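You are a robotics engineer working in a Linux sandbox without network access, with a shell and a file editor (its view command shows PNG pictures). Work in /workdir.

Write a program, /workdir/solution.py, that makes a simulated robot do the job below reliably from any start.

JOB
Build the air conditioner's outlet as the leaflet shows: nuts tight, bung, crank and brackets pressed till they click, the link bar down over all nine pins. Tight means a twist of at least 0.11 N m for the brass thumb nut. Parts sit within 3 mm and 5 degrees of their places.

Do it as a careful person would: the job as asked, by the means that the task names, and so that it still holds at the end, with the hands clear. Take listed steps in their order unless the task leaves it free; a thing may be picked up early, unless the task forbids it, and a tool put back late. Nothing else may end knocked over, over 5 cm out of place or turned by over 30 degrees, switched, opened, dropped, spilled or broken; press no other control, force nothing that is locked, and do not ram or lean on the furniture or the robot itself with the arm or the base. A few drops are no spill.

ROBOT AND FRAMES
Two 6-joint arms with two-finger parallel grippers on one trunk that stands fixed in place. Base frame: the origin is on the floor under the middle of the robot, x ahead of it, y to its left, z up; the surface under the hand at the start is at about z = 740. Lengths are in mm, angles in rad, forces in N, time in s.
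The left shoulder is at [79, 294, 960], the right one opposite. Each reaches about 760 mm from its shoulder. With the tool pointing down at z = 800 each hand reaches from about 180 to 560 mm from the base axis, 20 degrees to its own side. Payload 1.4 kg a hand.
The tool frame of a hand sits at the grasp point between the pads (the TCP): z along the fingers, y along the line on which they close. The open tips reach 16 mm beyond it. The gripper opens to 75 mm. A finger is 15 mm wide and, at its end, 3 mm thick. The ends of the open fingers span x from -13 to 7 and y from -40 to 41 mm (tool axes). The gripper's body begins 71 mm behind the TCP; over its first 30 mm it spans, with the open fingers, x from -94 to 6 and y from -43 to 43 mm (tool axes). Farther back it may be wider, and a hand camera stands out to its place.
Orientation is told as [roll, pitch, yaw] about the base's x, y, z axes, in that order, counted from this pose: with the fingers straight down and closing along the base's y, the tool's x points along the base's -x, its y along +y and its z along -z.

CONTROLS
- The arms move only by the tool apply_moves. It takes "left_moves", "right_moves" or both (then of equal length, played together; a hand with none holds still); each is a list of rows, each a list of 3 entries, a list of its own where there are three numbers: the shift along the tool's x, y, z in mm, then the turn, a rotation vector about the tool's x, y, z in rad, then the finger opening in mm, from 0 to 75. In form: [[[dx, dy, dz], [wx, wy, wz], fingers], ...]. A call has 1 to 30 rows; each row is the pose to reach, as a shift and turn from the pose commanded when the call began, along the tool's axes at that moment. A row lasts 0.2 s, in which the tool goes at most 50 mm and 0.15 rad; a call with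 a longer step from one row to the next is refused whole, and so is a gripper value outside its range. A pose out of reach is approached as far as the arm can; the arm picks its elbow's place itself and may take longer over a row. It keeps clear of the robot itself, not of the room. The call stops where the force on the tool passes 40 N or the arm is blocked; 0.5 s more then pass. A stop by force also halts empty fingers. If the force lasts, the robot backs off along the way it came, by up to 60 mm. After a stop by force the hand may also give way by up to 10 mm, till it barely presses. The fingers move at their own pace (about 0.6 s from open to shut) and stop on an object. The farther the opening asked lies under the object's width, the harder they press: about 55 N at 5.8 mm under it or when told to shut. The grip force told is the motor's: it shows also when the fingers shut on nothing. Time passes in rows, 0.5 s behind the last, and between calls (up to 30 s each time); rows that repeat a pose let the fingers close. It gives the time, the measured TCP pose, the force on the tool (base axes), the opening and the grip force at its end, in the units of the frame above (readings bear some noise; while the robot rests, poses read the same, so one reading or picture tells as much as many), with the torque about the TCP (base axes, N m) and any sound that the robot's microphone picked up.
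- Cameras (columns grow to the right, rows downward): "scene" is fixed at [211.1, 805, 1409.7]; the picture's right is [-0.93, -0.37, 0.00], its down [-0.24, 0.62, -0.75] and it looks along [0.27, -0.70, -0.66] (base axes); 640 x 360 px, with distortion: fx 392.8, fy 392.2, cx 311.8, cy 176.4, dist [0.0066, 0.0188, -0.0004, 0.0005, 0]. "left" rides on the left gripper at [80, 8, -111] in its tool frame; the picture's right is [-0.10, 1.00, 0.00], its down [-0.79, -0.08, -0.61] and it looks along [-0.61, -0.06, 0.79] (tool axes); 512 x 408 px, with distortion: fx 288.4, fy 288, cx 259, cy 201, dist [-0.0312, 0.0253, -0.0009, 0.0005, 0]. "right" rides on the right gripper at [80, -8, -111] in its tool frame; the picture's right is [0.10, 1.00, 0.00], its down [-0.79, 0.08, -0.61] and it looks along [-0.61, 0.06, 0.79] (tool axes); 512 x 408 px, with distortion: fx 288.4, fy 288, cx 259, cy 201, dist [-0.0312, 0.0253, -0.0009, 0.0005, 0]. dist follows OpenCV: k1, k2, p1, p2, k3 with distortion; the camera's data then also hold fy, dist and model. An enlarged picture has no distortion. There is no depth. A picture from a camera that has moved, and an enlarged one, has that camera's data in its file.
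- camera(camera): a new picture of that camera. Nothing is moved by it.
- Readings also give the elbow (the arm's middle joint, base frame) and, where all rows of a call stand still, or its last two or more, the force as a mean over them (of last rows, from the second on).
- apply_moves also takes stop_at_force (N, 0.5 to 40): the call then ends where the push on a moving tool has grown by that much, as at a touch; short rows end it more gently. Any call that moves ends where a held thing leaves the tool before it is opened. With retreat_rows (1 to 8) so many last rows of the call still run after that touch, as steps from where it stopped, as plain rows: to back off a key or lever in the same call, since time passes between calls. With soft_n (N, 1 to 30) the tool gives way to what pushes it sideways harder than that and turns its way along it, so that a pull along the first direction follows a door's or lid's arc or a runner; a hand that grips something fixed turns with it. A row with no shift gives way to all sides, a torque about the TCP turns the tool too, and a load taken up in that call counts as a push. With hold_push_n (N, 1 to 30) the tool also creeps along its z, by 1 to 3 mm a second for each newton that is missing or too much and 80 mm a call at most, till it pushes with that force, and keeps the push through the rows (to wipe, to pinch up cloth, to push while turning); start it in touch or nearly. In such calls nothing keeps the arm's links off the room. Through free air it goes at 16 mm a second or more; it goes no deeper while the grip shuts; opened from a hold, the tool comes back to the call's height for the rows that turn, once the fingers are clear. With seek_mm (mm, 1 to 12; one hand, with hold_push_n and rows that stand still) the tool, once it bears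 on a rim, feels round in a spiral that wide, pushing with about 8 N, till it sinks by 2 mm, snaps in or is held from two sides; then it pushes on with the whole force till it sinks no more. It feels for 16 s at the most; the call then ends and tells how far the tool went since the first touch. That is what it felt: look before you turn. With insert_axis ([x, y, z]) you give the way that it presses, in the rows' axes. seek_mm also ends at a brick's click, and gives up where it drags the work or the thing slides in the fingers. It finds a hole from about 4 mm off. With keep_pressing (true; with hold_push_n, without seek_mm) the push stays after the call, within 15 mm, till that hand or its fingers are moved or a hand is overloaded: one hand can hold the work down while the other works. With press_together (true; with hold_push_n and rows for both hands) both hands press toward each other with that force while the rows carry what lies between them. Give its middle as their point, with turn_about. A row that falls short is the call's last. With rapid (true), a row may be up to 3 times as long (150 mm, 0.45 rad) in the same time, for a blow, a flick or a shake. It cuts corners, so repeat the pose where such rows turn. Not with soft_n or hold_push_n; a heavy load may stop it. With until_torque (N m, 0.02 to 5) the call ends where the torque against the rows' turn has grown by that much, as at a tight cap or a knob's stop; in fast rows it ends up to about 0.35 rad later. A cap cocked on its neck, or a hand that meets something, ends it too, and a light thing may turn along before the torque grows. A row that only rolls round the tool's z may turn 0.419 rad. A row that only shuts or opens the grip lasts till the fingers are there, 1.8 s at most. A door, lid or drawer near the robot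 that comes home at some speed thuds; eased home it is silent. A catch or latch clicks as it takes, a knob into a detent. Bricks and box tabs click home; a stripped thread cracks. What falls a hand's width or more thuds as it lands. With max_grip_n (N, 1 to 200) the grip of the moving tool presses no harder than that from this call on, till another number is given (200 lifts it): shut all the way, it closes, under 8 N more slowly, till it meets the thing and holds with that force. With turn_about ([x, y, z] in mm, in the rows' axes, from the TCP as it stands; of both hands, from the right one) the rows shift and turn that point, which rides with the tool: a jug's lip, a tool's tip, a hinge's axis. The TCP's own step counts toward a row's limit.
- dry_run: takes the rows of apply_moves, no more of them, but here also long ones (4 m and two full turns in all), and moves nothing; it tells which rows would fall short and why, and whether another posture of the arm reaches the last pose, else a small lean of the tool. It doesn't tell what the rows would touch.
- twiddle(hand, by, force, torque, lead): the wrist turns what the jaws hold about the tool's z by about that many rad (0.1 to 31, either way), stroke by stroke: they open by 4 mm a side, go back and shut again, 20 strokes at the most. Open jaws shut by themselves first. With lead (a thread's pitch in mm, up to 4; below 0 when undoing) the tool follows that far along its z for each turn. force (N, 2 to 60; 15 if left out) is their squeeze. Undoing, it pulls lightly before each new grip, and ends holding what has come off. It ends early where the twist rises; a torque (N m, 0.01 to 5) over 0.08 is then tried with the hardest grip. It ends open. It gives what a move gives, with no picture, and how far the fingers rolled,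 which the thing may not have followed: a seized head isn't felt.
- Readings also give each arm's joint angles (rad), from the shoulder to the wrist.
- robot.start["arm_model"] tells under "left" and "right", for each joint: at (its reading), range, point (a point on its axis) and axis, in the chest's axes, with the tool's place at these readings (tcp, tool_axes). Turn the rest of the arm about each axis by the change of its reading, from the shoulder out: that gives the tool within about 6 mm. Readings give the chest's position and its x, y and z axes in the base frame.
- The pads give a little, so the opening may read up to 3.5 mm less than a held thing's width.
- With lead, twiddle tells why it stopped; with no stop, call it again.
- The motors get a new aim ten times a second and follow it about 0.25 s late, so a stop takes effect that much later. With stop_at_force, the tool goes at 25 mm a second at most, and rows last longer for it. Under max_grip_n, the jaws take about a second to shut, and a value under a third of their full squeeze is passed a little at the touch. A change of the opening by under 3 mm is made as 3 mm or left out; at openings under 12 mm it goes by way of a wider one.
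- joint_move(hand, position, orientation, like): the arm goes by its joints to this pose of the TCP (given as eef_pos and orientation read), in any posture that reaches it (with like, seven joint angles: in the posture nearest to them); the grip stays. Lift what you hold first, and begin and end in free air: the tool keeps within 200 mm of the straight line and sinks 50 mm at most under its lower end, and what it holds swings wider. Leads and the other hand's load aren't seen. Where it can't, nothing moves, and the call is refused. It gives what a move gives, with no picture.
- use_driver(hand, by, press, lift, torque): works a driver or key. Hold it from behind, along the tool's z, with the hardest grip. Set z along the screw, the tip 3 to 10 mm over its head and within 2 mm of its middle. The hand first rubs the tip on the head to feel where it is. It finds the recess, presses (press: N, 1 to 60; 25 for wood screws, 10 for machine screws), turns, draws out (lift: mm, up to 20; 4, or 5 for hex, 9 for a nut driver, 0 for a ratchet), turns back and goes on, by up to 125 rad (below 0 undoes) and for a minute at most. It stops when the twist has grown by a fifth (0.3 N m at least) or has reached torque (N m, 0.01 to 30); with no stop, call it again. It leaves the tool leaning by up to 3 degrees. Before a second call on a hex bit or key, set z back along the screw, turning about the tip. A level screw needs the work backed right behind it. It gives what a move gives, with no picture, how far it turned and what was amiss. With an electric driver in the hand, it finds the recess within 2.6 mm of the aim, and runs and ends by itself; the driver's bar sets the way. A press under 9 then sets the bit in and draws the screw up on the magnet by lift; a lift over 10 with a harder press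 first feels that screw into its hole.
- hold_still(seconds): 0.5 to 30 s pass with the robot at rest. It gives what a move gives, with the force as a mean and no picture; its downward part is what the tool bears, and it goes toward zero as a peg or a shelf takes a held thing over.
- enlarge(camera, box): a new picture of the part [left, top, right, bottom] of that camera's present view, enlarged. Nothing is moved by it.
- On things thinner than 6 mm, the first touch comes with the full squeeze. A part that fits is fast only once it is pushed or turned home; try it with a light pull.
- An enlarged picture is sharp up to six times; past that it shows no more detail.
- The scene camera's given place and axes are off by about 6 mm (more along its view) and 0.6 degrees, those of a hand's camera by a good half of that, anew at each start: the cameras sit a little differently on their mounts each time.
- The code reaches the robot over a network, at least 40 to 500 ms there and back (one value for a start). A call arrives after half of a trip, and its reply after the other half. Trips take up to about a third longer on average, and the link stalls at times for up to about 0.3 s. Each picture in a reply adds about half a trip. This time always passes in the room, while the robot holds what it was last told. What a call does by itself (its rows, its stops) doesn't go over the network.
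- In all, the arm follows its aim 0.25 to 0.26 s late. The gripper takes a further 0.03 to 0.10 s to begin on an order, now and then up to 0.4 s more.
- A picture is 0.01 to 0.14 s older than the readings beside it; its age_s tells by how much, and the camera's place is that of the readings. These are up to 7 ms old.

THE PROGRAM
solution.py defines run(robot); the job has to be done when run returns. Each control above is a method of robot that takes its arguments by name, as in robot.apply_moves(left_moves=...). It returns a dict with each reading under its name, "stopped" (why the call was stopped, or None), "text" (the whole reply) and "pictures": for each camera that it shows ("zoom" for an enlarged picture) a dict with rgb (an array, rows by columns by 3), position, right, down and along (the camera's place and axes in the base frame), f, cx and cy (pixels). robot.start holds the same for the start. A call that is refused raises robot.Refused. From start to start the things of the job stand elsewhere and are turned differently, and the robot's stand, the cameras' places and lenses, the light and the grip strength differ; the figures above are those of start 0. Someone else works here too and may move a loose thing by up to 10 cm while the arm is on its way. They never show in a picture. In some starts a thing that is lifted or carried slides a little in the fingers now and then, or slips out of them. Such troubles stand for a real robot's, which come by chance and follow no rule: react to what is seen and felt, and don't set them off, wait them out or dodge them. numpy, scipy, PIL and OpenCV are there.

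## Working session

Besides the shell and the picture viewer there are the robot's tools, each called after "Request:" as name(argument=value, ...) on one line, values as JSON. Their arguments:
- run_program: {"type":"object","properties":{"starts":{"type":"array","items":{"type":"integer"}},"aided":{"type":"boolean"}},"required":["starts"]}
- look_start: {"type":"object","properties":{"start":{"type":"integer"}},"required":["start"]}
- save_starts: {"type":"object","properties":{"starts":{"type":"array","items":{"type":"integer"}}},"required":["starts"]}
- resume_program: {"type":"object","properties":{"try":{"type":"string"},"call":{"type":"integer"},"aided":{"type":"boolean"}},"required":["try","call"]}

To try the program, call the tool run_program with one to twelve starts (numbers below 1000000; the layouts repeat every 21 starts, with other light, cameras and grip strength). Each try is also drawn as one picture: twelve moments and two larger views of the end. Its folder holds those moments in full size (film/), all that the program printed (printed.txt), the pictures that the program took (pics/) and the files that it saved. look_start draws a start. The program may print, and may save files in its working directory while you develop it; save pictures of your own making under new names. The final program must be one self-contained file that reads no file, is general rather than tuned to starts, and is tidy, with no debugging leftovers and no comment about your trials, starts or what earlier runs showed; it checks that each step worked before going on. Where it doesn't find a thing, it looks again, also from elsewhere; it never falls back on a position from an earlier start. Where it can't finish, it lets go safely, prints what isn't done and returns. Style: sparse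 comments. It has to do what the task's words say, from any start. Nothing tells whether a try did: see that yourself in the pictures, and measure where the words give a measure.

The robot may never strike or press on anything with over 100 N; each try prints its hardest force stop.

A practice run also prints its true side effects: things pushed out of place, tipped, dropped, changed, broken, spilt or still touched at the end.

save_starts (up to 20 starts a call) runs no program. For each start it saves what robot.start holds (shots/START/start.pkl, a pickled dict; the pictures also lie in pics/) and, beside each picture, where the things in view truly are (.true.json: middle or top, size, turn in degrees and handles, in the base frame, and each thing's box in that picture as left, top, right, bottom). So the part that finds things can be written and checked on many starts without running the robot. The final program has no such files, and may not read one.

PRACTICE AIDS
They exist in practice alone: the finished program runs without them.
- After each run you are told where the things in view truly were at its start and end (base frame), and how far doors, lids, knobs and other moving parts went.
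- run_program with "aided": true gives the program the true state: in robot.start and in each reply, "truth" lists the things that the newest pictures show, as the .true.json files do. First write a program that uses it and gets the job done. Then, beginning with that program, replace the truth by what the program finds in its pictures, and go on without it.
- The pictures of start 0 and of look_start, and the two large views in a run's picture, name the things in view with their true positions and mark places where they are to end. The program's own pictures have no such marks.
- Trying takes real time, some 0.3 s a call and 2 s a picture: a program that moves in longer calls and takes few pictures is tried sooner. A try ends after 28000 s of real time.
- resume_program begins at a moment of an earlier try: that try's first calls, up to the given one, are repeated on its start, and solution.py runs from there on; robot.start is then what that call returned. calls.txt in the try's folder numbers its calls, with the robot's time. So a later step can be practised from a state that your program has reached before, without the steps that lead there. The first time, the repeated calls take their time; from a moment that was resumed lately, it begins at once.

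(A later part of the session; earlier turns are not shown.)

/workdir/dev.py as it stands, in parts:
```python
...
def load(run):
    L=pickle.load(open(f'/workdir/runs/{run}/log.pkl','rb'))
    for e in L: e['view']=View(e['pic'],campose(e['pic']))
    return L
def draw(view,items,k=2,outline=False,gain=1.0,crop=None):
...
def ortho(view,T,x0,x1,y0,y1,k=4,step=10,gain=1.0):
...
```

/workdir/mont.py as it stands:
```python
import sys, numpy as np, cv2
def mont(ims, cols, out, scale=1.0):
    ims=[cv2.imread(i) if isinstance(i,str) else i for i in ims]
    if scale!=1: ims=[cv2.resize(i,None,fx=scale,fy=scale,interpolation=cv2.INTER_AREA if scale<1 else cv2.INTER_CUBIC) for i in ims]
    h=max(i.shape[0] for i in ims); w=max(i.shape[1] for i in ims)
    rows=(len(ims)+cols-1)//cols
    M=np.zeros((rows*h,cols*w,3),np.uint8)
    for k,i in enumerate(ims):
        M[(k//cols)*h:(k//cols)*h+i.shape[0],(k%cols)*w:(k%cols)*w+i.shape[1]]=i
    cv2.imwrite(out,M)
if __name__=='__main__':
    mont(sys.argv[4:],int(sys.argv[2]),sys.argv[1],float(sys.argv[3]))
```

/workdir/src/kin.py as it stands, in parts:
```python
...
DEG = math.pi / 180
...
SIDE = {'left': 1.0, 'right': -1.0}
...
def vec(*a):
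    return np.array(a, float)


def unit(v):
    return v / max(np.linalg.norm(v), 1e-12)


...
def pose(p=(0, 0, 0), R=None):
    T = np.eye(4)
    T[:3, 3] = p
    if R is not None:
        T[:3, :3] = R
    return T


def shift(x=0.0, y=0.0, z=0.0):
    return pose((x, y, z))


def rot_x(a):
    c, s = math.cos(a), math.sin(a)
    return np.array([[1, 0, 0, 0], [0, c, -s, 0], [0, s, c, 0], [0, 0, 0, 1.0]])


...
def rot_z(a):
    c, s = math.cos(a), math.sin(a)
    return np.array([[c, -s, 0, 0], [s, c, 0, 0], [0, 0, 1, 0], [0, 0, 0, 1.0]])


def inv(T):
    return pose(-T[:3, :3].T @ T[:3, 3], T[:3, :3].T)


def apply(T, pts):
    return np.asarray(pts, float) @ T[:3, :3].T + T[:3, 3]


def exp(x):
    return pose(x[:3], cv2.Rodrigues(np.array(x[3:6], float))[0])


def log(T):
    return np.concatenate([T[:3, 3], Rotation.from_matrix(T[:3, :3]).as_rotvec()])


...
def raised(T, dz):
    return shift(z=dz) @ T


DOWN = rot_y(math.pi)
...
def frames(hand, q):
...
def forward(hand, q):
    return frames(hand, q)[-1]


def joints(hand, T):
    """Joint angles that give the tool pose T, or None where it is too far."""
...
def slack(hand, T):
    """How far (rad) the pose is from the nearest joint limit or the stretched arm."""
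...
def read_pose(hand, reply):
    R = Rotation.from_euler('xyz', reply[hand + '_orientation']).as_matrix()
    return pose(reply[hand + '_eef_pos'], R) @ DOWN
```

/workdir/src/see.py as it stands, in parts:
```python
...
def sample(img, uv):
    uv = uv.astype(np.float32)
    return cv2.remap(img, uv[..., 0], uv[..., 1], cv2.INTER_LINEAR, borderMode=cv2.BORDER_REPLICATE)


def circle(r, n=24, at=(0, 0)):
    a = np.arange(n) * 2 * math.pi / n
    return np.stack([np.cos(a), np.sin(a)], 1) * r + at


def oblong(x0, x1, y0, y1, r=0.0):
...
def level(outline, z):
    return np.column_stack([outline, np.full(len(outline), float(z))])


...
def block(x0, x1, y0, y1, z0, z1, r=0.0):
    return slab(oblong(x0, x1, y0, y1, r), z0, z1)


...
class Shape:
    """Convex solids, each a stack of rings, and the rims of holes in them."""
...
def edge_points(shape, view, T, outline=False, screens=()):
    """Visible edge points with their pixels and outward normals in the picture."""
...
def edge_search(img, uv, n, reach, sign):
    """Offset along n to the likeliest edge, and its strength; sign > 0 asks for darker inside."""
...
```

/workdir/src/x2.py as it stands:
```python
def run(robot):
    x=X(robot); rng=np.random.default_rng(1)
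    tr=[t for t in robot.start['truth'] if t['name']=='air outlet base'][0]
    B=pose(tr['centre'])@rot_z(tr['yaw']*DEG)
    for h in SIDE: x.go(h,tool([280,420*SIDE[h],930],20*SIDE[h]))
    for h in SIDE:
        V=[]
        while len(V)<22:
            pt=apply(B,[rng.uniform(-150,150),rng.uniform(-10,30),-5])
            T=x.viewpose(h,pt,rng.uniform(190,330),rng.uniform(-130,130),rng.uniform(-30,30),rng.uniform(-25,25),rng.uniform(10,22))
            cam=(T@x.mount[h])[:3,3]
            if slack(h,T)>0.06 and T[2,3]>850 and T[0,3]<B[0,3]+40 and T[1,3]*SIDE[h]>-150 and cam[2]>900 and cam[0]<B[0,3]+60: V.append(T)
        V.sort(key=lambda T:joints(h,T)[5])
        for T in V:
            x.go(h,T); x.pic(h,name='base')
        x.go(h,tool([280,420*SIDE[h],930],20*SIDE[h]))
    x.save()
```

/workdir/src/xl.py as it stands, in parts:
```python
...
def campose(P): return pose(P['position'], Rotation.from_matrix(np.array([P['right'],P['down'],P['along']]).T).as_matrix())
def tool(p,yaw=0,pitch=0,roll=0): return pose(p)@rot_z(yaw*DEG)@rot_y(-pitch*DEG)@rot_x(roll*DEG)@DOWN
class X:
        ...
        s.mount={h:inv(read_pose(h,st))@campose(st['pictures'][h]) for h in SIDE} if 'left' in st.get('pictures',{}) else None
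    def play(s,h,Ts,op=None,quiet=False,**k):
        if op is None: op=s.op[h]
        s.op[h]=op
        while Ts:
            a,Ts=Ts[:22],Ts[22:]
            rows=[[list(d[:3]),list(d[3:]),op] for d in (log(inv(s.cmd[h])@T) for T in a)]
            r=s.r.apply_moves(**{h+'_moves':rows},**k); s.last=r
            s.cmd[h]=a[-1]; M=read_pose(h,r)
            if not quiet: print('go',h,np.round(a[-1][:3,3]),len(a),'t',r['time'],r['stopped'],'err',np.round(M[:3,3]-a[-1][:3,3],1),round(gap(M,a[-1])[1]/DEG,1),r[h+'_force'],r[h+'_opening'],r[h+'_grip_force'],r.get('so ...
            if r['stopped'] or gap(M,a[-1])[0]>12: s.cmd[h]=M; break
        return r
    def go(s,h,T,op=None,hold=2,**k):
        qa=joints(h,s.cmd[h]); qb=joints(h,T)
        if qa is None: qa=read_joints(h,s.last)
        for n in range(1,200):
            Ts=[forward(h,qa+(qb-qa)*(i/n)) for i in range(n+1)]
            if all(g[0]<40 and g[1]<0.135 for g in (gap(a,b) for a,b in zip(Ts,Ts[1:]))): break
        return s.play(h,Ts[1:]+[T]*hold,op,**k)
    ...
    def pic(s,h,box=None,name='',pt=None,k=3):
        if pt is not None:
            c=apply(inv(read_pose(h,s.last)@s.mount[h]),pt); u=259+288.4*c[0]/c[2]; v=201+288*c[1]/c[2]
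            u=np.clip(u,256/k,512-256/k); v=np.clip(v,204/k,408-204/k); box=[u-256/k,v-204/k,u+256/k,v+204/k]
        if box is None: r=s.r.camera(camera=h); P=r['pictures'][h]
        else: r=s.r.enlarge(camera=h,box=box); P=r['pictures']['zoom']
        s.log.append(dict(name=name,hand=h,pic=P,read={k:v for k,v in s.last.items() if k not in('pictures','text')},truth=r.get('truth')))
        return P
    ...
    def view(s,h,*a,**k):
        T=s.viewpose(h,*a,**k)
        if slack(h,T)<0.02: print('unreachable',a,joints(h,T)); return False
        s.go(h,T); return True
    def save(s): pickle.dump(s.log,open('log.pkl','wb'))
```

```bash
cd /workdir; cat >> dev.py <<'E'
def gripmask(L):
    for h in SIDE:
        V=[e for e in L if e['hand']==h and e['pic'].get('dist') is not None]
        if not V: continue
        a=np.array([e['view'].img.max(2) for e in V]); m=(np.percentile(a,85,axis=0)<85).astype(np.uint8)
        m=cv2.morphologyEx(m,cv2.MORPH_OPEN,np.ones((3,3))); m=cv2.morphologyEx(m,cv2.MORPH_CLOSE,np.ones((9,9)))
        m=cv2.dilate(m,np.ones((9,9))); v0=V[0]['view']
        for e in L:
            if e['hand']!=h: continue
            v=e['view']; uv=np.stack(np.meshgrid(np.arange(v.w),np.arange(v.h)),-1)
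            v.blocked=sample(m*255,(uv-v.c)/v.f*v0.f+v0.c)>100
def refine(make,par,groups,free=None,reaches=(6,4,3,2,2),dark=0,outline=False,sig=2.0,verbose=True,psig=None,tone=None):
    """groups: list of [views, T]; refines the shape's numbers and all T together"""
    free=list(par) if free is None else free; p0=dict(par); par=dict(par); m=len(free)
    for reach in reaches:
        S=make(**par); dP=[]
        for n in free:
            E=make(**{**par,n:par[n]+1e-3}).edges
            dP.append((E[S.of,:3]+S.at[:,None]*(E[S.of,3:6]-E[S.of,:3])-S.points)/1e-3)
        dP=np.stack(dP,2); N=m+6*len(groups); rows=[]
        for gi,(views,T) in enumerate(groups):
            for v in views:
                k,uv,n,ln,c=edge_points(S,v,T,outline)
                if not len(k): continue
                d,g=edge_search(v.img if tone is None else tone(v),uv,n,reach,np.where(S.rim[k],1 if dark<=0 else -1,dark*c))
                C=inv(v.T)@T; X=apply(C,S.points[k]); a=n*v.f/X[:,2:]
                a=np.column_stack([a,-(a*X[:,:2]).sum(1)/X[:,2]])@C[:3,:3]
                rows.append((gi,np.column_stack([np.einsum('ij,ijk->ik',a,dP[k]),a,np.cross(S.points[k],a)]),d,np.minimum(ln/6,1)*g*g/(g*g+9)))
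        x=np.zeros(N); ps=vec(10,10,10,.1,.1,.1) if psig is None else np.array(psig)
        for spread in (.6*reach,.4*reach,.3*reach,.3*reach):
            H=np.diag(np.r_[np.full(m,1/sig**2),np.tile(1/ps**2,len(groups))]); b=np.zeros(N); b[:m]=[(p0[n]-par[n])/sig**2 for n in free]; rs=[]
            for gi,J,d,w0 in rows:
                ix=np.r_[:m,m+6*gi:m+6*gi+6]; r=d-J@x[ix]; w=w0/(1+(r/spread)**2)**2/max(spread,.7)**2
                H[np.ix_(ix,ix)]+=J.T@(J*w[:,None]); b[ix]+=J.T@(w*d); rs.append(np.abs(r)[w0>.1*w0.max()])
            x=np.linalg.solve(H,b)
        for i,n in enumerate(free): par[n]+=x[i]
        for gi,g in enumerate(groups): g[1]=g[1]@exp(x[m+6*gi:m+6*gi+6])
    sd=np.sqrt(np.diag(np.linalg.inv(H)))
    if verbose: print('med res %.2f'%np.median(np.concatenate(rs)),' '.join(f'{n}={par[n]:.2f}({sd[i]:.2f})' for i,n in enumerate(free)))
    return par
E
cat > m_base.py <<'E'
from dev import *
def base(t=3,rx1=111,ry0=2,ry1=22,rz=14,hx=94.5,hp=40,hy=12,hr=3.5,wx=111,wt=3,wz=20,sx=195,sw=9,sy=-39,sl=16,sz=13,iw=4.3,il=10.5,dx=-17,dy=38,dz=14,dr=9,di=5.5,s1=132,s2=184,sty=13,br=6,bz=20,sr=2.5,top=38,w=63):
    S=[block(-205,205,-w,w,0,t),block(-205,rx1,ry0,ry1,t,rz),block(-205,wx,w-wt,w,t,wz),rod(dr,t,dz,(dx,dy))]
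    H=[level(circle(hr,16,(hx-hp*i,hy)),rz) for i in range(8)]+[level(circle(di,20,(dx,dy)),dz)]
    for s in (-1,1):
        S.append(block(s*sx-sw,s*sx+sw,sy-sl,sy+sl,t,sz,2)); H.append(level(oblong(s*sx-iw,s*sx+iw,sy-il,sy+il),sz))
    for x in (s1,s2): S+=[rod(br,t,bz,(x,sty)),rod(sr,bz,top,(x,sty))]
    return Shape(S,H,3)
import inspect
par={k:float(v.default) for k,v in inspect.signature(base).parameters.items()}
def coarse(S,v,B,dark=0):
    best=None; T0=v.T
    k,uv,n,ln,c=edge_points(S,v,B)
    g=np.hypot(cv2.Sobel(v.img.mean(2),cv2.CV_32F,1,0),cv2.Sobel(v.img.mean(2),cv2.CV_32F,0,1)); g=cv2.GaussianBlur(g/(g+40),(0,0),1.5)
    piv=inv(B)@v.T; res=[]
    for a in (-3,0,3):
      for b in (-3,0,3):
        T=B@piv@exp(vec(0,0,0,a*DEG,b*DEG,0))@inv(piv)
        f=fit(S,[v],B,(10,10,10,4,4,4),piv,(20,14,10,6,4,3,2),start=T); res.append(f)
    return max(res,key=lambda f:f.score*min(f.amount,1e9)**.3)
if __name__=='__main__':
    S=base(); out={}
    for run in ['006_start8','006_start0','006_start1','006_start3']:
        L=load(run); gripmask(L)
        tr=[t for t in L[0]['truth'] if t['name']=='air outlet base'][0]; B=pose(tr['centre'][:2]+[740])@rot_z(tr['yaw']*DEG)
        F=[coarse(S,e['view'],B) for e in L]; print(run,np.array([f.score for f in F]))
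        G=[[[e['view']],f.T] for e,f in zip(L,F) if f.score>.5]
        par=refine(base,par,G,reaches=(4,3,2,2)); S=base(**par)
        F=[fit(S,[e['view']],B,(20,20,20,8,8,8),inv(B)@e['view'].T,(4,3,2,2),start=f.T) for e,f in zip(L,F)]
        out[run]=[(e['hand'],e['read'],e['view'].T,B@inv(f.T)@e['view'].T,f.score,f.cov) for e,f in zip(L,F)]
    pickle.dump(out,open('cal1.pkl','wb'))
    mont([draw(L[i]['view'],[(S,F[i].T)],crop=(0,0,512,260)) for i in (3,12,30,36)],2,'v/a.png',0.8)
E
time python3 m_base.py
```

```text
006_start8 [0.73 0.74 0.79 0.82 0.96 0.83 0.73 0.94 0.94 0.95 0.9  0.8  0.78 0.94 0.76 0.93 0.85 0.91 0.76 0.78 0.84 0.87 0.9  0.94 0.92 0.92 0.93 0.86 0.88 0.88 0.99 0.87 0.98
 0.96 0.98 0.89 0.98 0.76 0.73 0.97 0.8  0.87 0.79 0.74]
med res 0.16 t=0.02(0.07) rx1=111.84(0.08) ry0=1.60(0.03) ry1=23.58(0.03) rz=10.70(0.08) hx=94.81(0.08) hp=39.99(0.02) hy=12.67(0.04) hr=3.95(0.02) wx=111.71(0.12) wt=3.63(0.03) wz=17.66(0.08) sx=195.12(0.04) sw=9.08(0.03) sy=-39.28(0.05) sl=15.84(0.04) sz=10.92(0.10) iw=4.27(0.04) il=10.30(0.06) dx=-19.06(0.12) dy=40.38(0.13) dz=10.00(0.18) dr=8.40(0.08) di=4.47(0.11) s1=131.95(0.07) s2=184.05(0.06) sty=12.85(0.06) br=5.87(0.04) bz=17.51(0.15) sr=2.64(0.05) top=33.20(0.19) w=63.19(0.03)
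006_start0 [0.9  0.9  0.89 0.97 0.81 0.97 0.98 0.97 0.9  0.93 0.97 0.94 0.93 0.89 0.97 0.94 0.91 0.93 0.92 0.89 0.92 0.89 0.98 0.87 0.95 1.   0.95 0.98 0.96 0.96 0.97 0.97 0.96
 0.97 0.97 0.97 0.97 0.99 0.97 0.95 0.95 0.96 0.92 0.92]
med res 0.13 t=0.01(0.05) rx1=111.93(0.09) ry0=1.70(0.03) ry1=23.69(0.03) rz=10.76(0.06) hx=94.98(0.09) hp=40.01(0.02) hy=12.78(0.04) hr=4.06(0.02) wx=111.83(0.13) wt=3.54(0.03) wz=17.66(0.07) sx=195.09(0.05) sw=9.05(0.04) sy=-39.19(0.05) sl=15.87(0.04) sz=11.13(0.09) iw=4.29(0.04) il=10.27(0.07) dx=-20.05(0.07) dy=41.80(0.07) dz=8.62(0.11) dr=9.10(0.04) di=4.87(0.06) s1=131.90(0.08) s2=184.04(0.08) sty=12.97(0.07) br=5.79(0.04) bz=17.66(0.15) sr=2.88(0.06) top=32.89(0.20) w=63.18(0.03)
006_start1 [0.82 0.94 0.85 0.86 0.81 0.83 0.76 0.97 0.9  0.93 0.95 0.96 0.92 0.98 0.9  0.95 0.93 0.96 0.93 0.91 0.92 0.92 0.88 0.97 0.98 0.9  0.95 0.98 0.97 0.97 0.97 0.97 0.97
 0.98 0.97 0.97 0.96 0.94 0.98 0.97 0.88 0.98 0.98 1.  ]
med res 0.13 t=-0.01(0.06) rx1=111.90(0.08) ry0=1.65(0.03) ry1=23.66(0.03) rz=10.70(0.07) hx=94.87(0.08) hp=40.01(0.02) hy=12.73(0.04) hr=4.02(0.02) wx=111.89(0.12) wt=3.48(0.03) wz=17.67(0.07) sx=195.13(0.05) sw=9.08(0.03) sy=-39.18(0.05) sl=15.86(0.04) sz=10.91(0.09) iw=4.30(0.04) il=10.28(0.06) dx=-20.13(0.07) dy=41.77(0.06) dz=8.57(0.11) dr=9.11(0.04) di=4.82(0.06) s1=131.92(0.07) s2=183.99(0.06) sty=12.85(0.06) br=5.82(0.04) bz=17.60(0.14) sr=2.77(0.05) top=33.06(0.19) w=63.11(0.03)
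006_start3 [0.95 0.98 0.86 0.93 0.99 0.98 0.93 0.97 0.98 0.94 0.96 0.99 0.99 0.97 0.99 0.96 0.98 0.98 0.9  0.89 0.9  0.87 0.86 0.95 0.9  0.93 0.86 0.87 0.93 0.94 0.95 0.97 0.97
 0.95 0.99 0.98 0.97 0.96 0.98 0.98 0.89 1.   0.97 0.95]
med res 0.14 t=0.00(0.05) rx1=111.84(0.09) ry0=1.58(0.03) ry1=23.61(0.04) rz=10.61(0.06) hx=94.77(0.10) hp=39.98(0.02) hy=12.71(0.05) hr=3.99(0.02) wx=111.71(0.14) wt=3.79(0.03) wz=17.57(0.06) sx=195.11(0.05) sw=9.09(0.03) sy=-39.29(0.05) sl=15.85(0.04) sz=11.03(0.08) iw=4.23(0.04) il=10.26(0.06) dx=-20.16(0.08) dy=41.72(0.08) dz=8.54(0.11) dr=9.17(0.05) di=4.67(0.08) s1=131.78(0.09) s2=183.99(0.09) sty=12.77(0.06) br=5.83(0.04) bz=17.57(0.15) sr=2.77(0.06) top=32.93(0.19) w=63.30(0.04)
real	1m41.482s
user	1m43.151s
sys	0m0.635s
```

View /workdir/v/a.png

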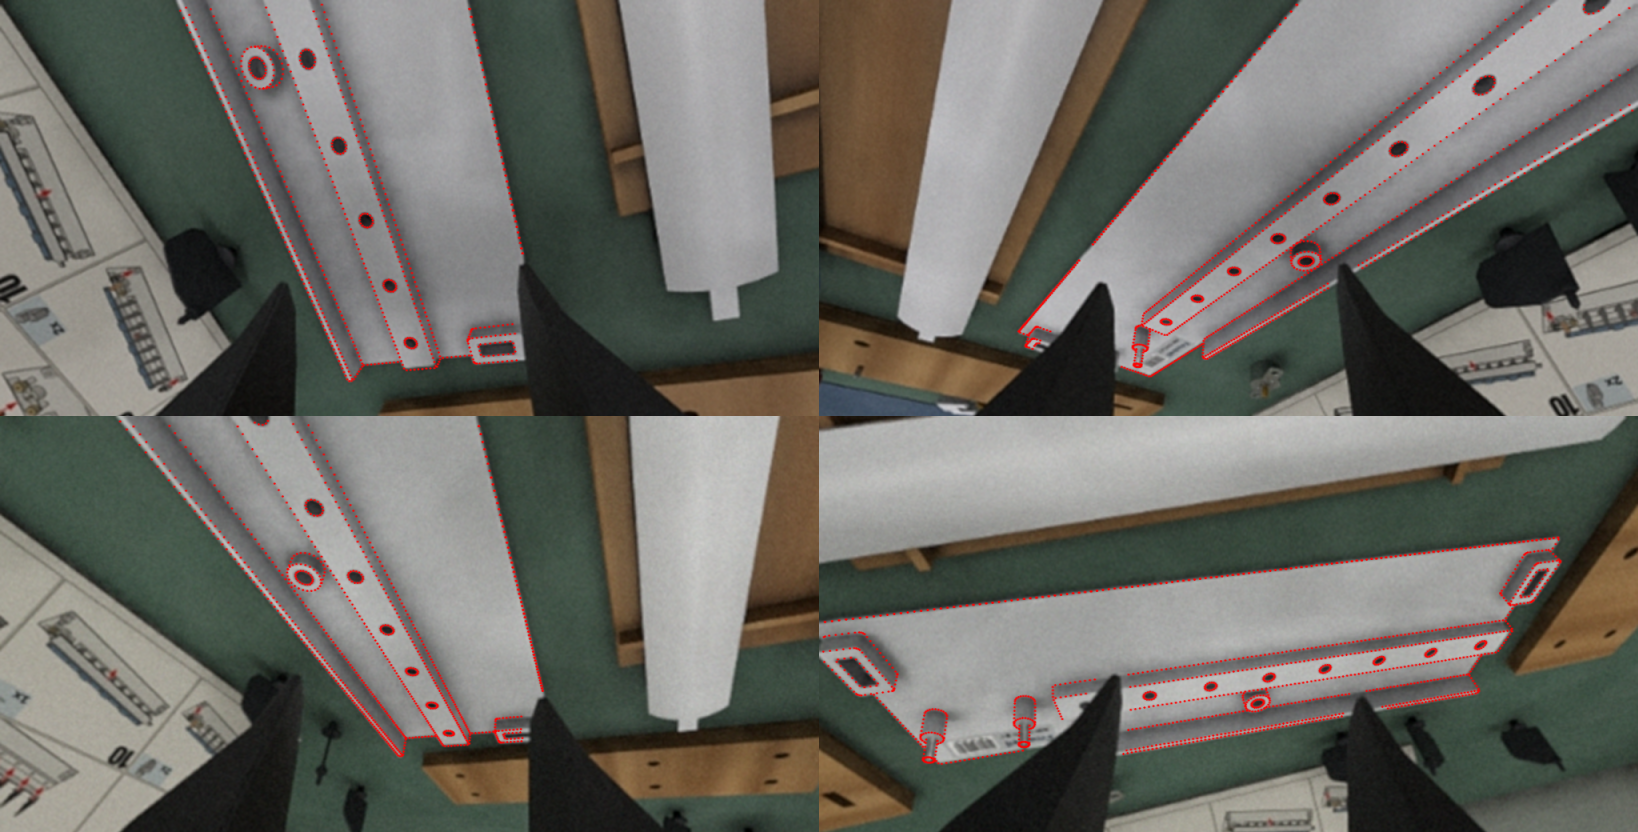

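```bash
cd /workdir; cat > cal.py <<'E'
from dev import *
from scipy.optimize import least_squares
out=pickle.load(open('cal1.pkl','rb'))
def torque(h,q,m=(1.0,1.0,0.4,0.35,0.9)):
    F=frames(h,q)
    com=[apply(F[1],(0,0,132)),apply(F[2],(-50,0,120)),apply(F[3],(0,0,60)),apply(F[4],(0,0,20)),apply(F[5],(15,0,70))]
    ax=[F[0][:3,2],F[1][:3,1],F[2][:3,1],F[3][:3,1],F[4][:3,0],F[5][:3,2]]
    return np.array([sum(np.cross(com[i]-F[j][:3,3],vec(0,0,-9.81*m[i]))@ax[j] for i in range(max(j-1,0),5)) for j in range(6)])/1000
if __name__=='__main__':
  for run,E in out.items():
    for h in SIDE:
        R=[e for e in E if e[0]==h]
        Q=[joints(h,read_pose(h,e[1])) for e in R]; M=[inv(read_pose(h,e[1]))@e[2] for e in R]; C=[raised(e[3],4) for e in R]
        M0=M[0]@exp(np.mean([log(inv(M[0])@m) for m in M],0))
        err=np.array([log(inv(forward(h,q))@c@inv(M0)) for q,c in zip(Q,C)])*vec(1,1,1,57.3,57.3,57.3)
        print(run,h,'mount',M0[:3,3],'raw err mean',err.mean(0),'sd',err.std(0))
        tq=np.array([torque(h,q) for q in Q])
        def res(x):
            r=[log(inv(forward(h,q+x[:6]*DEG+x[6:12]*DEG*t))@shift(x[18],x[19])@c@inv(M0@exp(x[12:18]*vec(1,1,1,DEG,DEG,DEG))))*vec(1,1,1,200,200,200) for q,c,t in zip(Q,C,tq)]
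            return np.r_[np.ravel(r),x[:6]/3,x[6:12]/2,x[12:15]/3,x[15:18]/.4,x[18:]/.5]
        r=least_squares(res,np.zeros(20)); x=r.x; f=r.fun[:6*len(Q)].reshape(-1,6)/vec(1,1,1,200/57.3,200/57.3,200/57.3)
        print('    off',x[:6],'comp',x[6:12],'mnt',x[12:18],'res',f.std(0))
E
python3 cal.py
```

```text
006_start8 left mount [  80.6     8.32 -110.53] raw err mean [ 1.44  5.38 -3.26 -1.59  1.52  1.62] sd [3.29 3.37 1.65 1.69 1.88 0.83]
    off [ 0.06  2.01 -5.23  4.12 -1.58  1.81] comp [-0.   -0.04  0.38  1.4   0.29 -1.58] mnt [ 0.02  0.76 -1.28 -0.    0.09  0.12] res [1.48 1.25 0.91 0.28 0.36 0.17]
006_start8 right mount [  81.01   -7.7  -110.66] raw err mean [ 2.06 -3.74 -3.82  0.14  1.2  -3.74] sd [4.24 2.12 2.41 1.34 0.74 0.48]
    off [-0.83  1.1  -3.68  2.32 -0.53 -4.52] comp [ 0.   -0.01  0.36  0.7   0.09 -2.18] mnt [ 2.27  1.65 -3.74  0.01 -0.06 -0.27] res [1.28 1.01 1.08 0.25 0.25 0.12]
006_start0 left mount [  80.62    8.38 -110.39] raw err mean [ 0.6   0.47  1.28 -0.13  1.62 -1.3 ] sd [4.62 4.28 2.17 2.1  1.39 0.78]
    off [ 0.81  2.08 -4.65  3.83  0.14 -0.49] comp [ 0.   -0.04  0.3   1.47  0.04 -0.71] mnt [-1.98  0.47  2.33  0.14 -0.04  0.05] res [1.28 0.77 0.83 0.2  0.28 0.15]
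006_start0 right mount [  81.2    -7.98 -110.67] raw err mean [-4.38 -2.05  3.93  1.59  0.63  0.44] sd [5.25 2.19 1.53 1.27 1.59 0.68]
    off [-0.46  1.7  -2.09  2.71  0.47 -0.02] comp [-0.   -0.02 -0.06  1.34  0.62 -1.29] mnt [ 1.45  1.28  3.11  0.05  0.   -0.08] res [1.13 0.71 0.71 0.21 0.19 0.13]
006_start1 left mount [  80.32    7.62 -110.4 ] raw err mean [ 1.23  6.75  2.58 -0.36  2.08 -0.37] sd [4.34 4.28 2.44 2.65 1.86 1.07]
    off [ 0.74  3.91 -5.53  5.46  0.32  0.88] comp [-0.   -0.12  0.21  1.42  0.11 -1.68] mnt [ 3.27 -2.05  2.46  0.11  0.15 -0.02] res [1.49 2.73 0.96 0.28 0.31 0.16]
006_start1 right mount [  79.84   -7.97 -110.44] raw err mean [-0.33 -3.02  3.92  1.17  0.03 -2.19] sd [1.46 0.84 1.26 0.58 1.11 0.26]
    off [ 0.26  0.94 -1.86  1.18  1.47 -1.97] comp [ 0.   -0.01  0.1   0.66  0.19  0.02] mnt [-0.33 -0.85  1.12  0.27  0.16  0.09] res [0.81 0.75 0.69 0.16 0.2  0.1 ]
006_start3 left mount [  80.41    8.27 -110.35] raw err mean [ 4.    5.46 -0.88  0.43  0.55 -0.11] sd [2.46 2.81 2.   1.16 0.79 0.38]
    off [ 0.63  0.01 -2.19  1.25  1.24  0.69] comp [-0.    0.04  0.23  0.6   0.33  0.8 ] mnt [ 3.78 -2.11 -2.59 -0.01 -0.01 -0.18] res [0.7  0.74 0.8  0.18 0.17 0.13]
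006_start3 right mount [  80.57   -7.31 -110.54] raw err mean [ 1.56 -1.56  0.81  0.99  0.36  1.3 ] sd [2.03 1.86 1.09 1.15 1.37 0.32]
    off [ 0.25  0.32 -2.85  1.11  1.69  1.42] comp [ 0.    0.02  0.35  0.39  0.29 -1.01] mnt [-0.8  -0.48 -0.72 -0.21 -0.26 -0.13] res [0.7  0.93 0.7  0.17 0.19 0.13]
```

```bash
cd /workdir; cat > cal2.py <<'E'
from cal import *
def data(run,h):
    R=[e for e in out[run] if e[0]==h]
    Q=np.array([joints(h,read_pose(h,e[1])) for e in R]); M=[inv(read_pose(h,e[1]))@e[2] for e in R]; C=[raised(e[3],4) for e in R]
    M0=M[0]@exp(np.mean([log(inv(M[0])@m) for m in M],0))
    prev=np.vstack([joints(h,tool_home(h)),Q[:-1]])
    return Q,C,M0,np.array([torque(h,q) for q in Q]),np.sign(Q-prev),R
def tool_home(h): return pose([280,420*SIDE[h],930])@rot_z(20*DEG*SIDE[h])@DOWN
def trial(feats,label,show=False):
  tot=[]
  for run in out:
    for h in SIDE:
        Q,C,M0,tq,dr,R=data(run,h)
        Fs=np.array([f(Q,tq,dr) for f,s in feats]); sg=np.array([s*np.ones(6) for f,s in feats]); n=Fs.shape[0]*6
        def res(x):
            dq=np.einsum('fij,fj->ij',Fs,x[:n].reshape(-1,6)*sg)*DEG
            r=[log(inv(forward(h,q+d))@shift(x[n+6],x[n+7])@c@inv(M0@exp(x[n:n+6]*vec(1,1,1,DEG,DEG,DEG))))*vec(1,1,1,300,300,300)*2 for q,c,d in zip(Q,C,dq)]
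            return np.r_[np.ravel(r),x[:n],x[n:n+3]/2.5,x[n+3:n+6]/.3,x[n+6:]/.5]
        r=least_squares(res,np.zeros(n+8)); f=r.fun[:6*len(Q)].reshape(-1,6)/vec(1,1,1,300/57.3,300/57.3,300/57.3)/2
        ev=r.fun@r.fun+np.linalg.slogdet(r.jac.T@r.jac)[1]
        tot.append(np.r_[np.median(np.abs(f),0)*1.48,ev])
        if show: print(run[4:],h[0],*(r.x[:n].reshape(-1,6)*sg),r.x[n:n+3])
  print(label,np.mean(tot,0))
one=(lambda Q,t,d:np.ones_like(Q),3); grav=(lambda Q,t,d:t,vec(0,.3,.5,1.5,1.5,1.5)); lin=(lambda Q,t,d:Q-Q.mean(0),1)
dirn=(lambda Q,t,d:d,.3); sg=(lambda Q,t,d:np.tanh(t/.03),.3); s1=(lambda Q,t,d:np.sin(Q),1); c1=(lambda Q,t,d:np.cos(Q),1)
s2=(lambda Q,t,d:np.sin(2*Q),.5); c2=(lambda Q,t,d:np.cos(2*Q),.5)
if __name__=='__main__':
  trial([one,grav],'grav'); trial([one,grav,lin],'lin',True); trial([one,grav,dirn],'dir'); trial([one,grav,sg],'sg'); trial([one,grav,s1,c1],'sin'); trial([one,grav,s2,c2],'sin2')
E
time python3 cal2.py
```

```text
grav [  0.96   0.84   0.82   0.19   0.19   0.14 694.1 ]
start8 l [-0.14  0.75 -5.22  3.78 -1.47  1.66] [ 0.    0.05  0.5   0.77  2.95 -4.69] [-0.38 -0.03  0.33 -0.1   1.47 -0.12] [ 0.3   1.33 -3.18]
start8 r [-0.71 -0.45 -4.74  2.69 -0.38 -4.48] [-0.    0.14  0.55  0.15 -1.06 -3.35] [-0.33 -0.4   0.44 -0.2  -1.03  0.01] [ 2.29  1.77 -3.48]
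start0 l [ 0.63  1.96 -4.58  3.62  0.15 -0.64] [-0.   -0.08  0.46  0.8   2.17 -2.58] [-0.08  0.55  0.03 -0.3   1.23 -0.07] [-1.95  0.49  1.54]
start0 r [-0.3   2.05 -3.86  3.38  0.53  0.09] [-0.   -0.08  0.33  0.03  0.45 -2.28] [ 0.02  0.64  0.08 -0.71 -0.21 -0.07] [1.37 1.14 3.21]
start1 l [ 0.4   0.68 -5.98  5.37  0.42  0.57] [-0.    0.17  0.37  0.52  2.03 -4.2 ] [-0.4  -0.52  1.08  0.34  0.98 -0.05] [ 3.57 -1.88  1.71]
start1 r [ 0.16 -0.53 -1.82  1.42  1.5  -2.08] [ 0.    0.12  0.11  0.25 -0.22  0.15] [-0.05 -0.59  0.16 -0.29 -0.37  0.  ] [-0.38 -0.94  1.41]
start3 l [ 0.65 -0.14 -2.53  1.43  1.26  0.69] [-0.    0.04  0.33 -0.    1.14  0.3 ] [ 0.03 -0.23 -0.29 -0.57  0.54 -0.04] [ 3.83 -2.04 -2.84]
start3 r [ 0.26 -1.19 -1.79  1.08  1.7   1.43] [-0.    0.15  0.21  0.22  1.06 -2.61] [-0.05 -0.52  0.1  -0.19  0.47 -0.05] [-0.78 -0.34 -1.19]
lin [  0.94   0.84   0.87   0.17   0.19   0.14 667.26]
dir [  0.92   0.82   0.76   0.19   0.16   0.13 681.73]
sg [  0.96   0.84   0.82   0.19   0.18   0.14 691.73]
sin [  0.86   0.8    0.77   0.18   0.19   0.14 658.32]
sin2 [  0.86   0.81   0.76   0.18   0.19   0.13 656.35]
real	0m20.397s
user	0m20.538s
sys	0m0.044s
```

```bash
cd /workdir; cat > cal3.py <<'E'
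from cal2 import *
for run,h,mnt in [('006_start0','left',(-2,.5,2))]:
    Q,C,M0,tq,dr,R=data(run,h)
    for q,c,e,t in zip(Q,C,R,tq):
        A=forward(h,q); T=c@inv(M0@shift(*mnt)); qq=joints(h,T)
        print(np.round(q/DEG).astype(int),np.round(A[:3,3]).astype(int),T[:3,3]-A[:3,3],Rotation.from_matrix(T[:3,:3]@A[:3,:3].T).as_rotvec()/DEG,(qq-q)/DEG if qq is not None else '',np.round(e[4],2))
# orientation-only fit, then position error as a share of what these offsets would give
for run in out:
  for h in SIDE:
    Q,C,M0,tq,dr,R=data(run,h)
    def res(x):
        r=[]
        for q,c,t in zip(Q,C,tq):
            A=forward(h,q); T=forward(h,q+(x[:6]+x[6:12]*t)*DEG); T[:3,3]=A[:3,3]+x[20]*(T[:3,3]-A[:3,3])+x[21:24]
            r.append(log(inv(T)@c@inv(M0@exp(x[12:18]*vec(1,1,1,DEG,DEG,DEG))))*vec(1,1,1,300,300,300)*2)
        return np.r_[np.ravel(r),x[:6]/3,x[6:12]/1.5,x[12:15]/2.5,x[15:18]/.3,x[18:20],x[20]-.5,x[21:24]/5]
    r=least_squares(res,np.zeros(24)); x=r.x; f=r.fun[:6*len(Q)].reshape(-1,6)/vec(1,1,1,300/57.3,300/57.3,300/57.3)/2
    print(run[4:],h[0],x[:6],x[6:12],x[12:15],x[20:],f.std(0))
E
python3 cal3.py
```

```text
[ -12   39   83   47   19 -111] [513 110 877] [ 1.2   4.34 -0.87] [0.78 3.1  1.03] [ 0.44  2.15 -4.18  5.02 -0.24 -0.59] 0.93
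[  -8   38   81   56    9 -108] [505 170 869] [0.18 3.37 0.54] [0.4  2.62 1.19] [ 0.37  1.92 -3.67  4.27 -0.09 -0.83] 0.9
[-16  52  68  45  27 -91] [532  44 855] [ 2.41  6.52 -1.84] [0.95 3.44 1.1 ] [ 0.74  2.73 -5.36  6.02 -0.06 -0.39] 0.91
[-29  29  95  42 -26 -84] [462 120 866] [ 1.53  7.01 -2.9 ] [1.15 2.72 1.21] [ 0.99  2.32 -3.56  4.31  0.21 -0.3 ] 0.98
[  0  32  87  52  15 -82] [492 212 894] [0.61 2.24 1.2 ] [0.01 2.91 1.17] [ 0.26  2.02 -3.78  4.42 -0.13 -0.93] 0.81
[-34  63  35  67   3 -50] [483 -38 864] [ 0.01  9.67 -2.67] [1.77 2.88 1.07] [  0.89   6.29 -12.1    9.17   0.08  -0.19] 0.98
[-21  27  95  42  -3 -41] [439 137 874] [-0.64  5.31 -0.28] [0.9  3.09 1.09] [ 0.75  2.19 -3.6   4.64  0.14 -0.38] 0.98
[-41  59  35  68  -4 -35] [459 -58 901] [ 0.02 10.15 -3.88] [1.94 2.69 0.92] [ 0.92  5.13 -9.51  7.69  0.24 -0.08] 0.97
[-21  59  42  77  -9 -32] [499 136 861] [0.76 5.72 2.23] [0.82 2.6  1.37] [  0.78   5.92 -11.55   8.45   0.14  -0.59] 0.92
[-29  60  39  80 -16 -15] [479 109 876] [0.18 6.75 0.92] [1.1  2.32 1.14] [ 0.83  4.98 -9.39  7.06  0.14 -0.32] 0.93
[-30  35  78  47 -11 -12] [469  87 897] [ 0.01  8.35 -2.28] [1.26 3.02 1.09] [ 1.06  2.42 -3.89  4.75  0.38 -0.17] 0.97
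[-21  54  48  67   9   1] [507 100 881] [-0.66  8.05  0.11] [1.05 3.17 1.26] [ 0.92  4.25 -7.91  6.94  0.08 -0.37] 0.94
[-11  50  57  69  16  18] [497 184 880] [-0.82  5.29  2.1 ] [0.6  3.27 1.36] [ 0.69  3.81 -7.03  6.35 -0.04 -0.69] 0.94
[-13  52  44  78   9  23] [509 188 908] [-2.89  5.68  1.21] [0.65 2.98 1.41] [ 0.66  4.04 -7.51  6.41 -0.04 -0.76] 0.9
[-23  34  87  41  10  24] [463 119 862] [-1.24  7.73 -0.73] [1.03 3.58 1.09] [ 1.03  2.44 -4.18  5.42  0.36 -0.18] 0.98
[-10  39  83  40  28  29] [502 166 853] [-1.26  5.79 -0.29] [0.29 3.88 1.14] [ 0.8   2.66 -4.79  5.79  0.22 -0.47] 0.95
[-19  46  68  50  12  32] [515 131 854] [-1.79  6.51 -0.34] [0.88 3.37 1.09] [ 0.75  2.86 -5.28  5.81  0.16 -0.4 ] 0.92
[-26  29  85  51  -6  52] [468 160 907] [-0.61  8.91 -1.55] [0.93 2.92 1.27] [ 1.2   2.1  -3.27  4.22  0.39 -0.15] 0.94
[-34  48  45  77  -3  56] [482  66 944] [-0.88  9.06 -1.56] [1.62 2.45 1.11] [ 0.85  3.19 -5.55  5.31 -0.02 -0.26] 0.93
[-24  26  92  50 -15  67] [468 204 912] [-0.78  6.81 -1.18] [0.78 2.7  1.1 ] [ 0.96  1.92 -3.    3.91  0.35 -0.21] 0.89
[-18  34  83  48   5  80] [515 182 886] [-2.19  6.67 -1.92] [0.65 3.   1.05] [ 0.78  2.04 -3.49  4.48  0.22 -0.33] 0.92
[-37  34  77  57 -19  96] [491  92 938] [-0.02  9.29 -3.2 ] [1.55 2.06 1.05] [ 0.9   1.43 -2.04  3.23 -0.03 -0.16] 0.9
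start8 l [-0.44 -1.37 -2.76  3.91 -1.69  1.38] [-0.    0.09  0.37  0.87  0.83 -1.21] [ 0.74  1.55 -3.54] [ 0.93 10.66 -1.84 -5.92] [1.06 0.75 0.71 0.22 0.3  0.15]
start8 r [-0.61  1.07 -1.63  1.43 -0.46 -4.29] [ 0.   -0.02  0.19  0.6   0.58 -2.43] [ 3.81  1.42 -2.74] [1.63 5.17 4.63 7.83] [0.76 0.67 0.8  0.24 0.23 0.12]
start0 l [ 0.36 -0.91 -2.44  3.66  0.05 -0.88] [-0.    0.07  0.3   0.88  0.5  -0.41] [-1.93  0.72  1.17] [ 0.88  9.02  0.68 -3.91] [0.7  0.54 0.82 0.17 0.12 0.13]
start0 r [-0.13  0.63 -1.35  2.27  0.56  0.25] [ 0.    0.01  0.09  0.72  0.83 -1.24] [1.32 1.49 2.56] [ 0.92  5.83 -0.28  0.84] [0.71 0.69 0.65 0.17 0.13 0.12]
start1 l [ 0.15 -0.46 -2.61  5.85  0.27  0.33] [-0.    0.02  0.14  0.95  0.76 -2.65] [ 3.85 -1.33  1.19] [ 0.8  10.84  1.34 -8.76] [1.03 2.58 0.9  0.18 0.19 0.14]
start1 r [-0.05  0.36 -1.56  0.73  1.44 -2.28] [-0.    0.02  0.19  0.59  0.34  0.16] [-0.8  -0.84  1.34] [0.85 0.16 3.3  1.09] [0.66 0.63 0.63 0.16 0.18 0.1 ]
start3 l [ 0.59 -0.23 -1.47  1.24  1.2   0.65] [0.   0.05 0.13 0.57 0.37 1.08] [ 3.81 -1.97 -2.85] [ 1.34  1.55 -1.32 -0.22] [0.64 0.72 0.78 0.18 0.15 0.13]
start3 r [ 0.23 -0.65 -2.76  0.9   1.73  1.42] [ 0.    0.06  0.48  0.29  0.31 -1.3 ] [-0.59 -0.3  -1.2 ] [ 0.74  2.25  0.84 -1.17] [0.59 0.76 0.59 0.18 0.19 0.13]
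```

```bash
cd /workdir; sed -i 's/def play(s,h,Ts,op=None,quiet=False/def play(s,h,Ts,op=None,quiet=True/' src/xl.py; cat > src/x3.py <<'E'
def run(robot):
    x=X(robot); rng=np.random.default_rng(1); L='left'; R='right'
    S=robot.start['pictures']['scene']; C=campose(S)
    def scenezoom(pt,k,name):
        c=apply(inv(C),pt); u=S['cx']+S['f']*c[0]/c[2]; v=S['cy']+S['f']*c[1]/c[2]
        u=np.clip(u,320/k,640-320/k); v=np.clip(v,180/k,360-180/k)
        r=robot.enlarge(camera='scene',box=[u-320/k,v-180/k,u+320/k,v+180/k])
        x.log.append(dict(name=name,hand='scene',pic=r['pictures']['zoom'],read={k:v for k,v in x.last.items() if k not in('pictures','text')}))
    x.go(R,tool([280,-420,930],-20))
    for ax,sg,op in ((1,1,75),(1,-1,20),(0,1,75),(0,-1,20)):
        best=None
        for i in range(6000):
            p=vec(rng.uniform(400,560),rng.uniform(330,520),rng.uniform(940,1020)); d=unit(p-C[:3,3])*sg
            z=unit(np.cross(d,rng.normal(size=3)))
            Rm=np.array([np.cross(d,z),d,z]).T if ax==1 else np.array([d,np.cross(z,d),z]).T
            T=pose(p,Rm); s=slack(L,T)
            if z[2]<0 and s>0.05 and (best is None or s-z[2]>best[0]): best=(s-z[2],T)
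        if best is None: print('none',ax,sg); continue
        T=best[1]; x.go(L,tool([330,400,960],20)); x.go(L,T,op,hold=4)
        scenezoom(apply(T,(0,0,-100)),1.6,'gw'); scenezoom(apply(T,(-20,0,-35)),3.5,'g')
    x.go(L,tool([330,400,960],20),75)
    def look(h,pt,name,views,k=4):
        for dist,yaw,pitch,roll in views:
            if x.view(h,pt,dist,yaw,pitch,roll,up=14): x.pic(h,name='w'+name); x.pic(h,name=name,pt=pt,k=k)
    look(L,[476,422,774],'vane',[(240,90,25,0),(240,-80,25,0),(240,30,0,0),(240,-30,0,0),(240,110,-10,0),(240,-50,20,0)],3)
    x.go(L,tool([330,400,960],20))
    look(L,[681,448,774],'vane2',[(260,-25,35,0),(260,60,30,0),(260,20,35,0)],3)
    x.go(L,tool([330,400,960],20))
    for pt,name in (([419,-333,746],'crank'),([480,-325,749],'bung'),([297,-333,758],'motor')):
        look(R,pt,name,[(200,-90,0,0),(200,-80,25,0),(190,0,0,0),(200,0,25,0),(200,90,0,0),(200,90,25,0)],3.5 if name!='bung' else 6)
        x.go(R,tool([350,-350,900],0))
    look(R,[607,-339,746],'brk',[(220,-60,10,0),(220,0,10,0),(220,0,30,0),(220,50,20,0),(220,70,10,20)],4.5)
    x.go(R,tool([350,-200,920],0))
    look(R,[250,75,747],'nut',[(200,0,0,0),(200,60,0,0),(200,60,30,0),(200,120,10,0)],6)
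    look(R,[364,-135,762],'louv',[(200,90,30,0),(200,90,0,0),(200,0,0,0),(200,0,25,0)],4)
    look(R,[297,-50,762],'bar',[(200,90,30,0),(200,90,0,0),(200,0,0,0),(200,0,25,0)],2)
    x.save()
E
cat src/kin.py src/xl.py src/x3.py > solution.py
```

```text
(no output)
```

Request:
run_program(starts=[0])

```text
start 0: the program ran to its end; ended at 219 s after 142 calls; force stops 0; side effects: none; picture: runs/007_start0/film.png
truly, at the start (base frame, mm): air outlet base middle [519.0, 47.0, 759.0], turned -87.0 degrees; vane middle [681.0, 448.0, 774.0], turned 61.0 degrees; vane middle [334.0, 307.0, 778.0], turned -87.0 degrees; vane middle [277.0, 450.0, 774.0], turned 156.0 degrees; vane middle [384.0, 417.0, 774.0], turned -97.0 degrees; vane middle [476.0, 422.0, 774.0], turned 94.0 degrees; vane middle [270.0, 368.0, 774.0], turned 17.0 degrees; vane middle [572.0, 362.0, 778.0], turned -87.0 degrees; vane middle [730.0, 205.0, 774.0], turned 142.0 degrees; swing motor middle [297.0, -333.0, 755.0], turned -46.0 degrees; link bar middle [306.0, 65.0, 763.0], turned -94.0 degrees; louvre middle [378.0, 60.0, 763.0], turned -94.0 degrees; drain bung middle [480.0, -325.0, 749.0], turned 137.0 degrees; brass thumb nut middle [250.0, 75.0, 747.0], turned -150.0 degrees; brass thumb nut middle [623.0, -145.0, 747.0], turned 91.0 degrees; louvre bracket middle [627.0, -97.0, 746.0], turned -72.0 degrees
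truly, at the end (base frame, mm): air outlet base middle [519.0, 47.0, 759.0], turned -87.0 degrees; vane middle [681.0, 448.0, 774.0], turned 61.0 degrees; vane middle [334.0, 307.0, 778.0], turned -87.0 degrees; vane middle [277.0, 450.0, 774.0], turned 156.0 degrees; vane middle [384.0, 417.0, 774.0], turned -97.0 degrees; vane middle [476.0, 422.0, 774.0], turned 94.0 degrees; vane middle [270.0, 368.0, 774.0], turned 17.0 degrees; vane middle [572.0, 362.0, 778.0], turned -87.0 degrees; vane middle [730.0, 205.0, 774.0], turned 142.0 degrees; link bar middle [306.0, 65.0, 763.0], turned -94.0 degrees; louvre middle [378.0, 60.0, 763.0], turned -94.0 degrees; drain bung middle [480.0, -325.0, 749.0], turned 137.0 degrees; brass thumb nut middle [250.0, 75.0, 747.0], turned -150.0 degrees; brass thumb nut middle [623.0, -145.0, 747.0], turned 91.0 degrees; louvre bracket middle [607.0, -339.0, 746.0], turned 165.0 degrees; louvre bracket middle [627.0, -97.0, 746.0], turned -72.0 degrees
none 1 1
unreachable ([681, 448, 774], 260, 60, 30, 0) None
unreachable ([607, -339, 746], 220, -60, 10, 0) None
unreachable ([607, -339, 746], 220, 0, 10, 0) None
unreachable ([607, -339, 746], 220, 70, 10, 20) None
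```

```bash
cd /workdir; python3 - <<'E'
from dev import *
L=load('007_start0')
print([(i,e['name']) for i,e in enumerate(L) if e['name'][0]!='w'])
ims=[]
for e in L:
    if e['hand']=='scene':
        v=e['view']; T=read_pose('left',e['read']); eye=apply(inv(T),v.T[:3,3])
        P=T@(rot_x(math.pi/2) if abs(eye[1])>abs(eye[0]) else rot_z(math.pi/2)@rot_x(math.pi/2))
        print(eye)
        ims.append(ortho(v,P,-130,130,-230,30,k=1.8,gain=2) if e['name']=='gw' else ortho(v,P,-100,55,-125,30,k=3,gain=2))
mont(ims[0::2]+ims[1::2],4,'v/a.png')
E
```

```text
[(0, 'gw'), (1, 'g'), (2, 'gw'), (3, 'g'), (4, 'gw'), (5, 'g'), (7, 'vane'), (9, 'vane'), (11, 'vane'), (13, 'vane'), (15, 'vane'), (17, 'vane'), (19, 'vane2'), (21, 'vane2'), (23, 'crank'), (25, 'crank'), (27, 'crank'), (29, 'crank'), (31, 'crank'), (33, 'crank'), (35, 'bung'), (37, 'bung'), (39, 'bung'), (41, 'bung'), (43, 'bung'), (45, 'bung'), (47, 'motor'), (49, 'motor'), (51, 'motor'), (53, 'motor'), (55, 'motor'), (57, 'motor'), (59, 'brk'), (61, 'brk'), (63, 'nut'), (65, 'nut'), (67, 'nut'), (69, 'nut'), (71, 'louv'), (73, 'louv'), (75, 'louv'), (77, 'louv'), (79, 'bar'), (81, 'bar'), (83, 'bar'), (85, 'bar')]
[ -1.12 623.82   0.46]
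[ -1.12 623.82   0.46]
[-557.67    0.52   -3.35]
[-557.67    0.52   -3.35]
[683.3   -1.78  -1.29]
[683.3   -1.78  -1.29]
```

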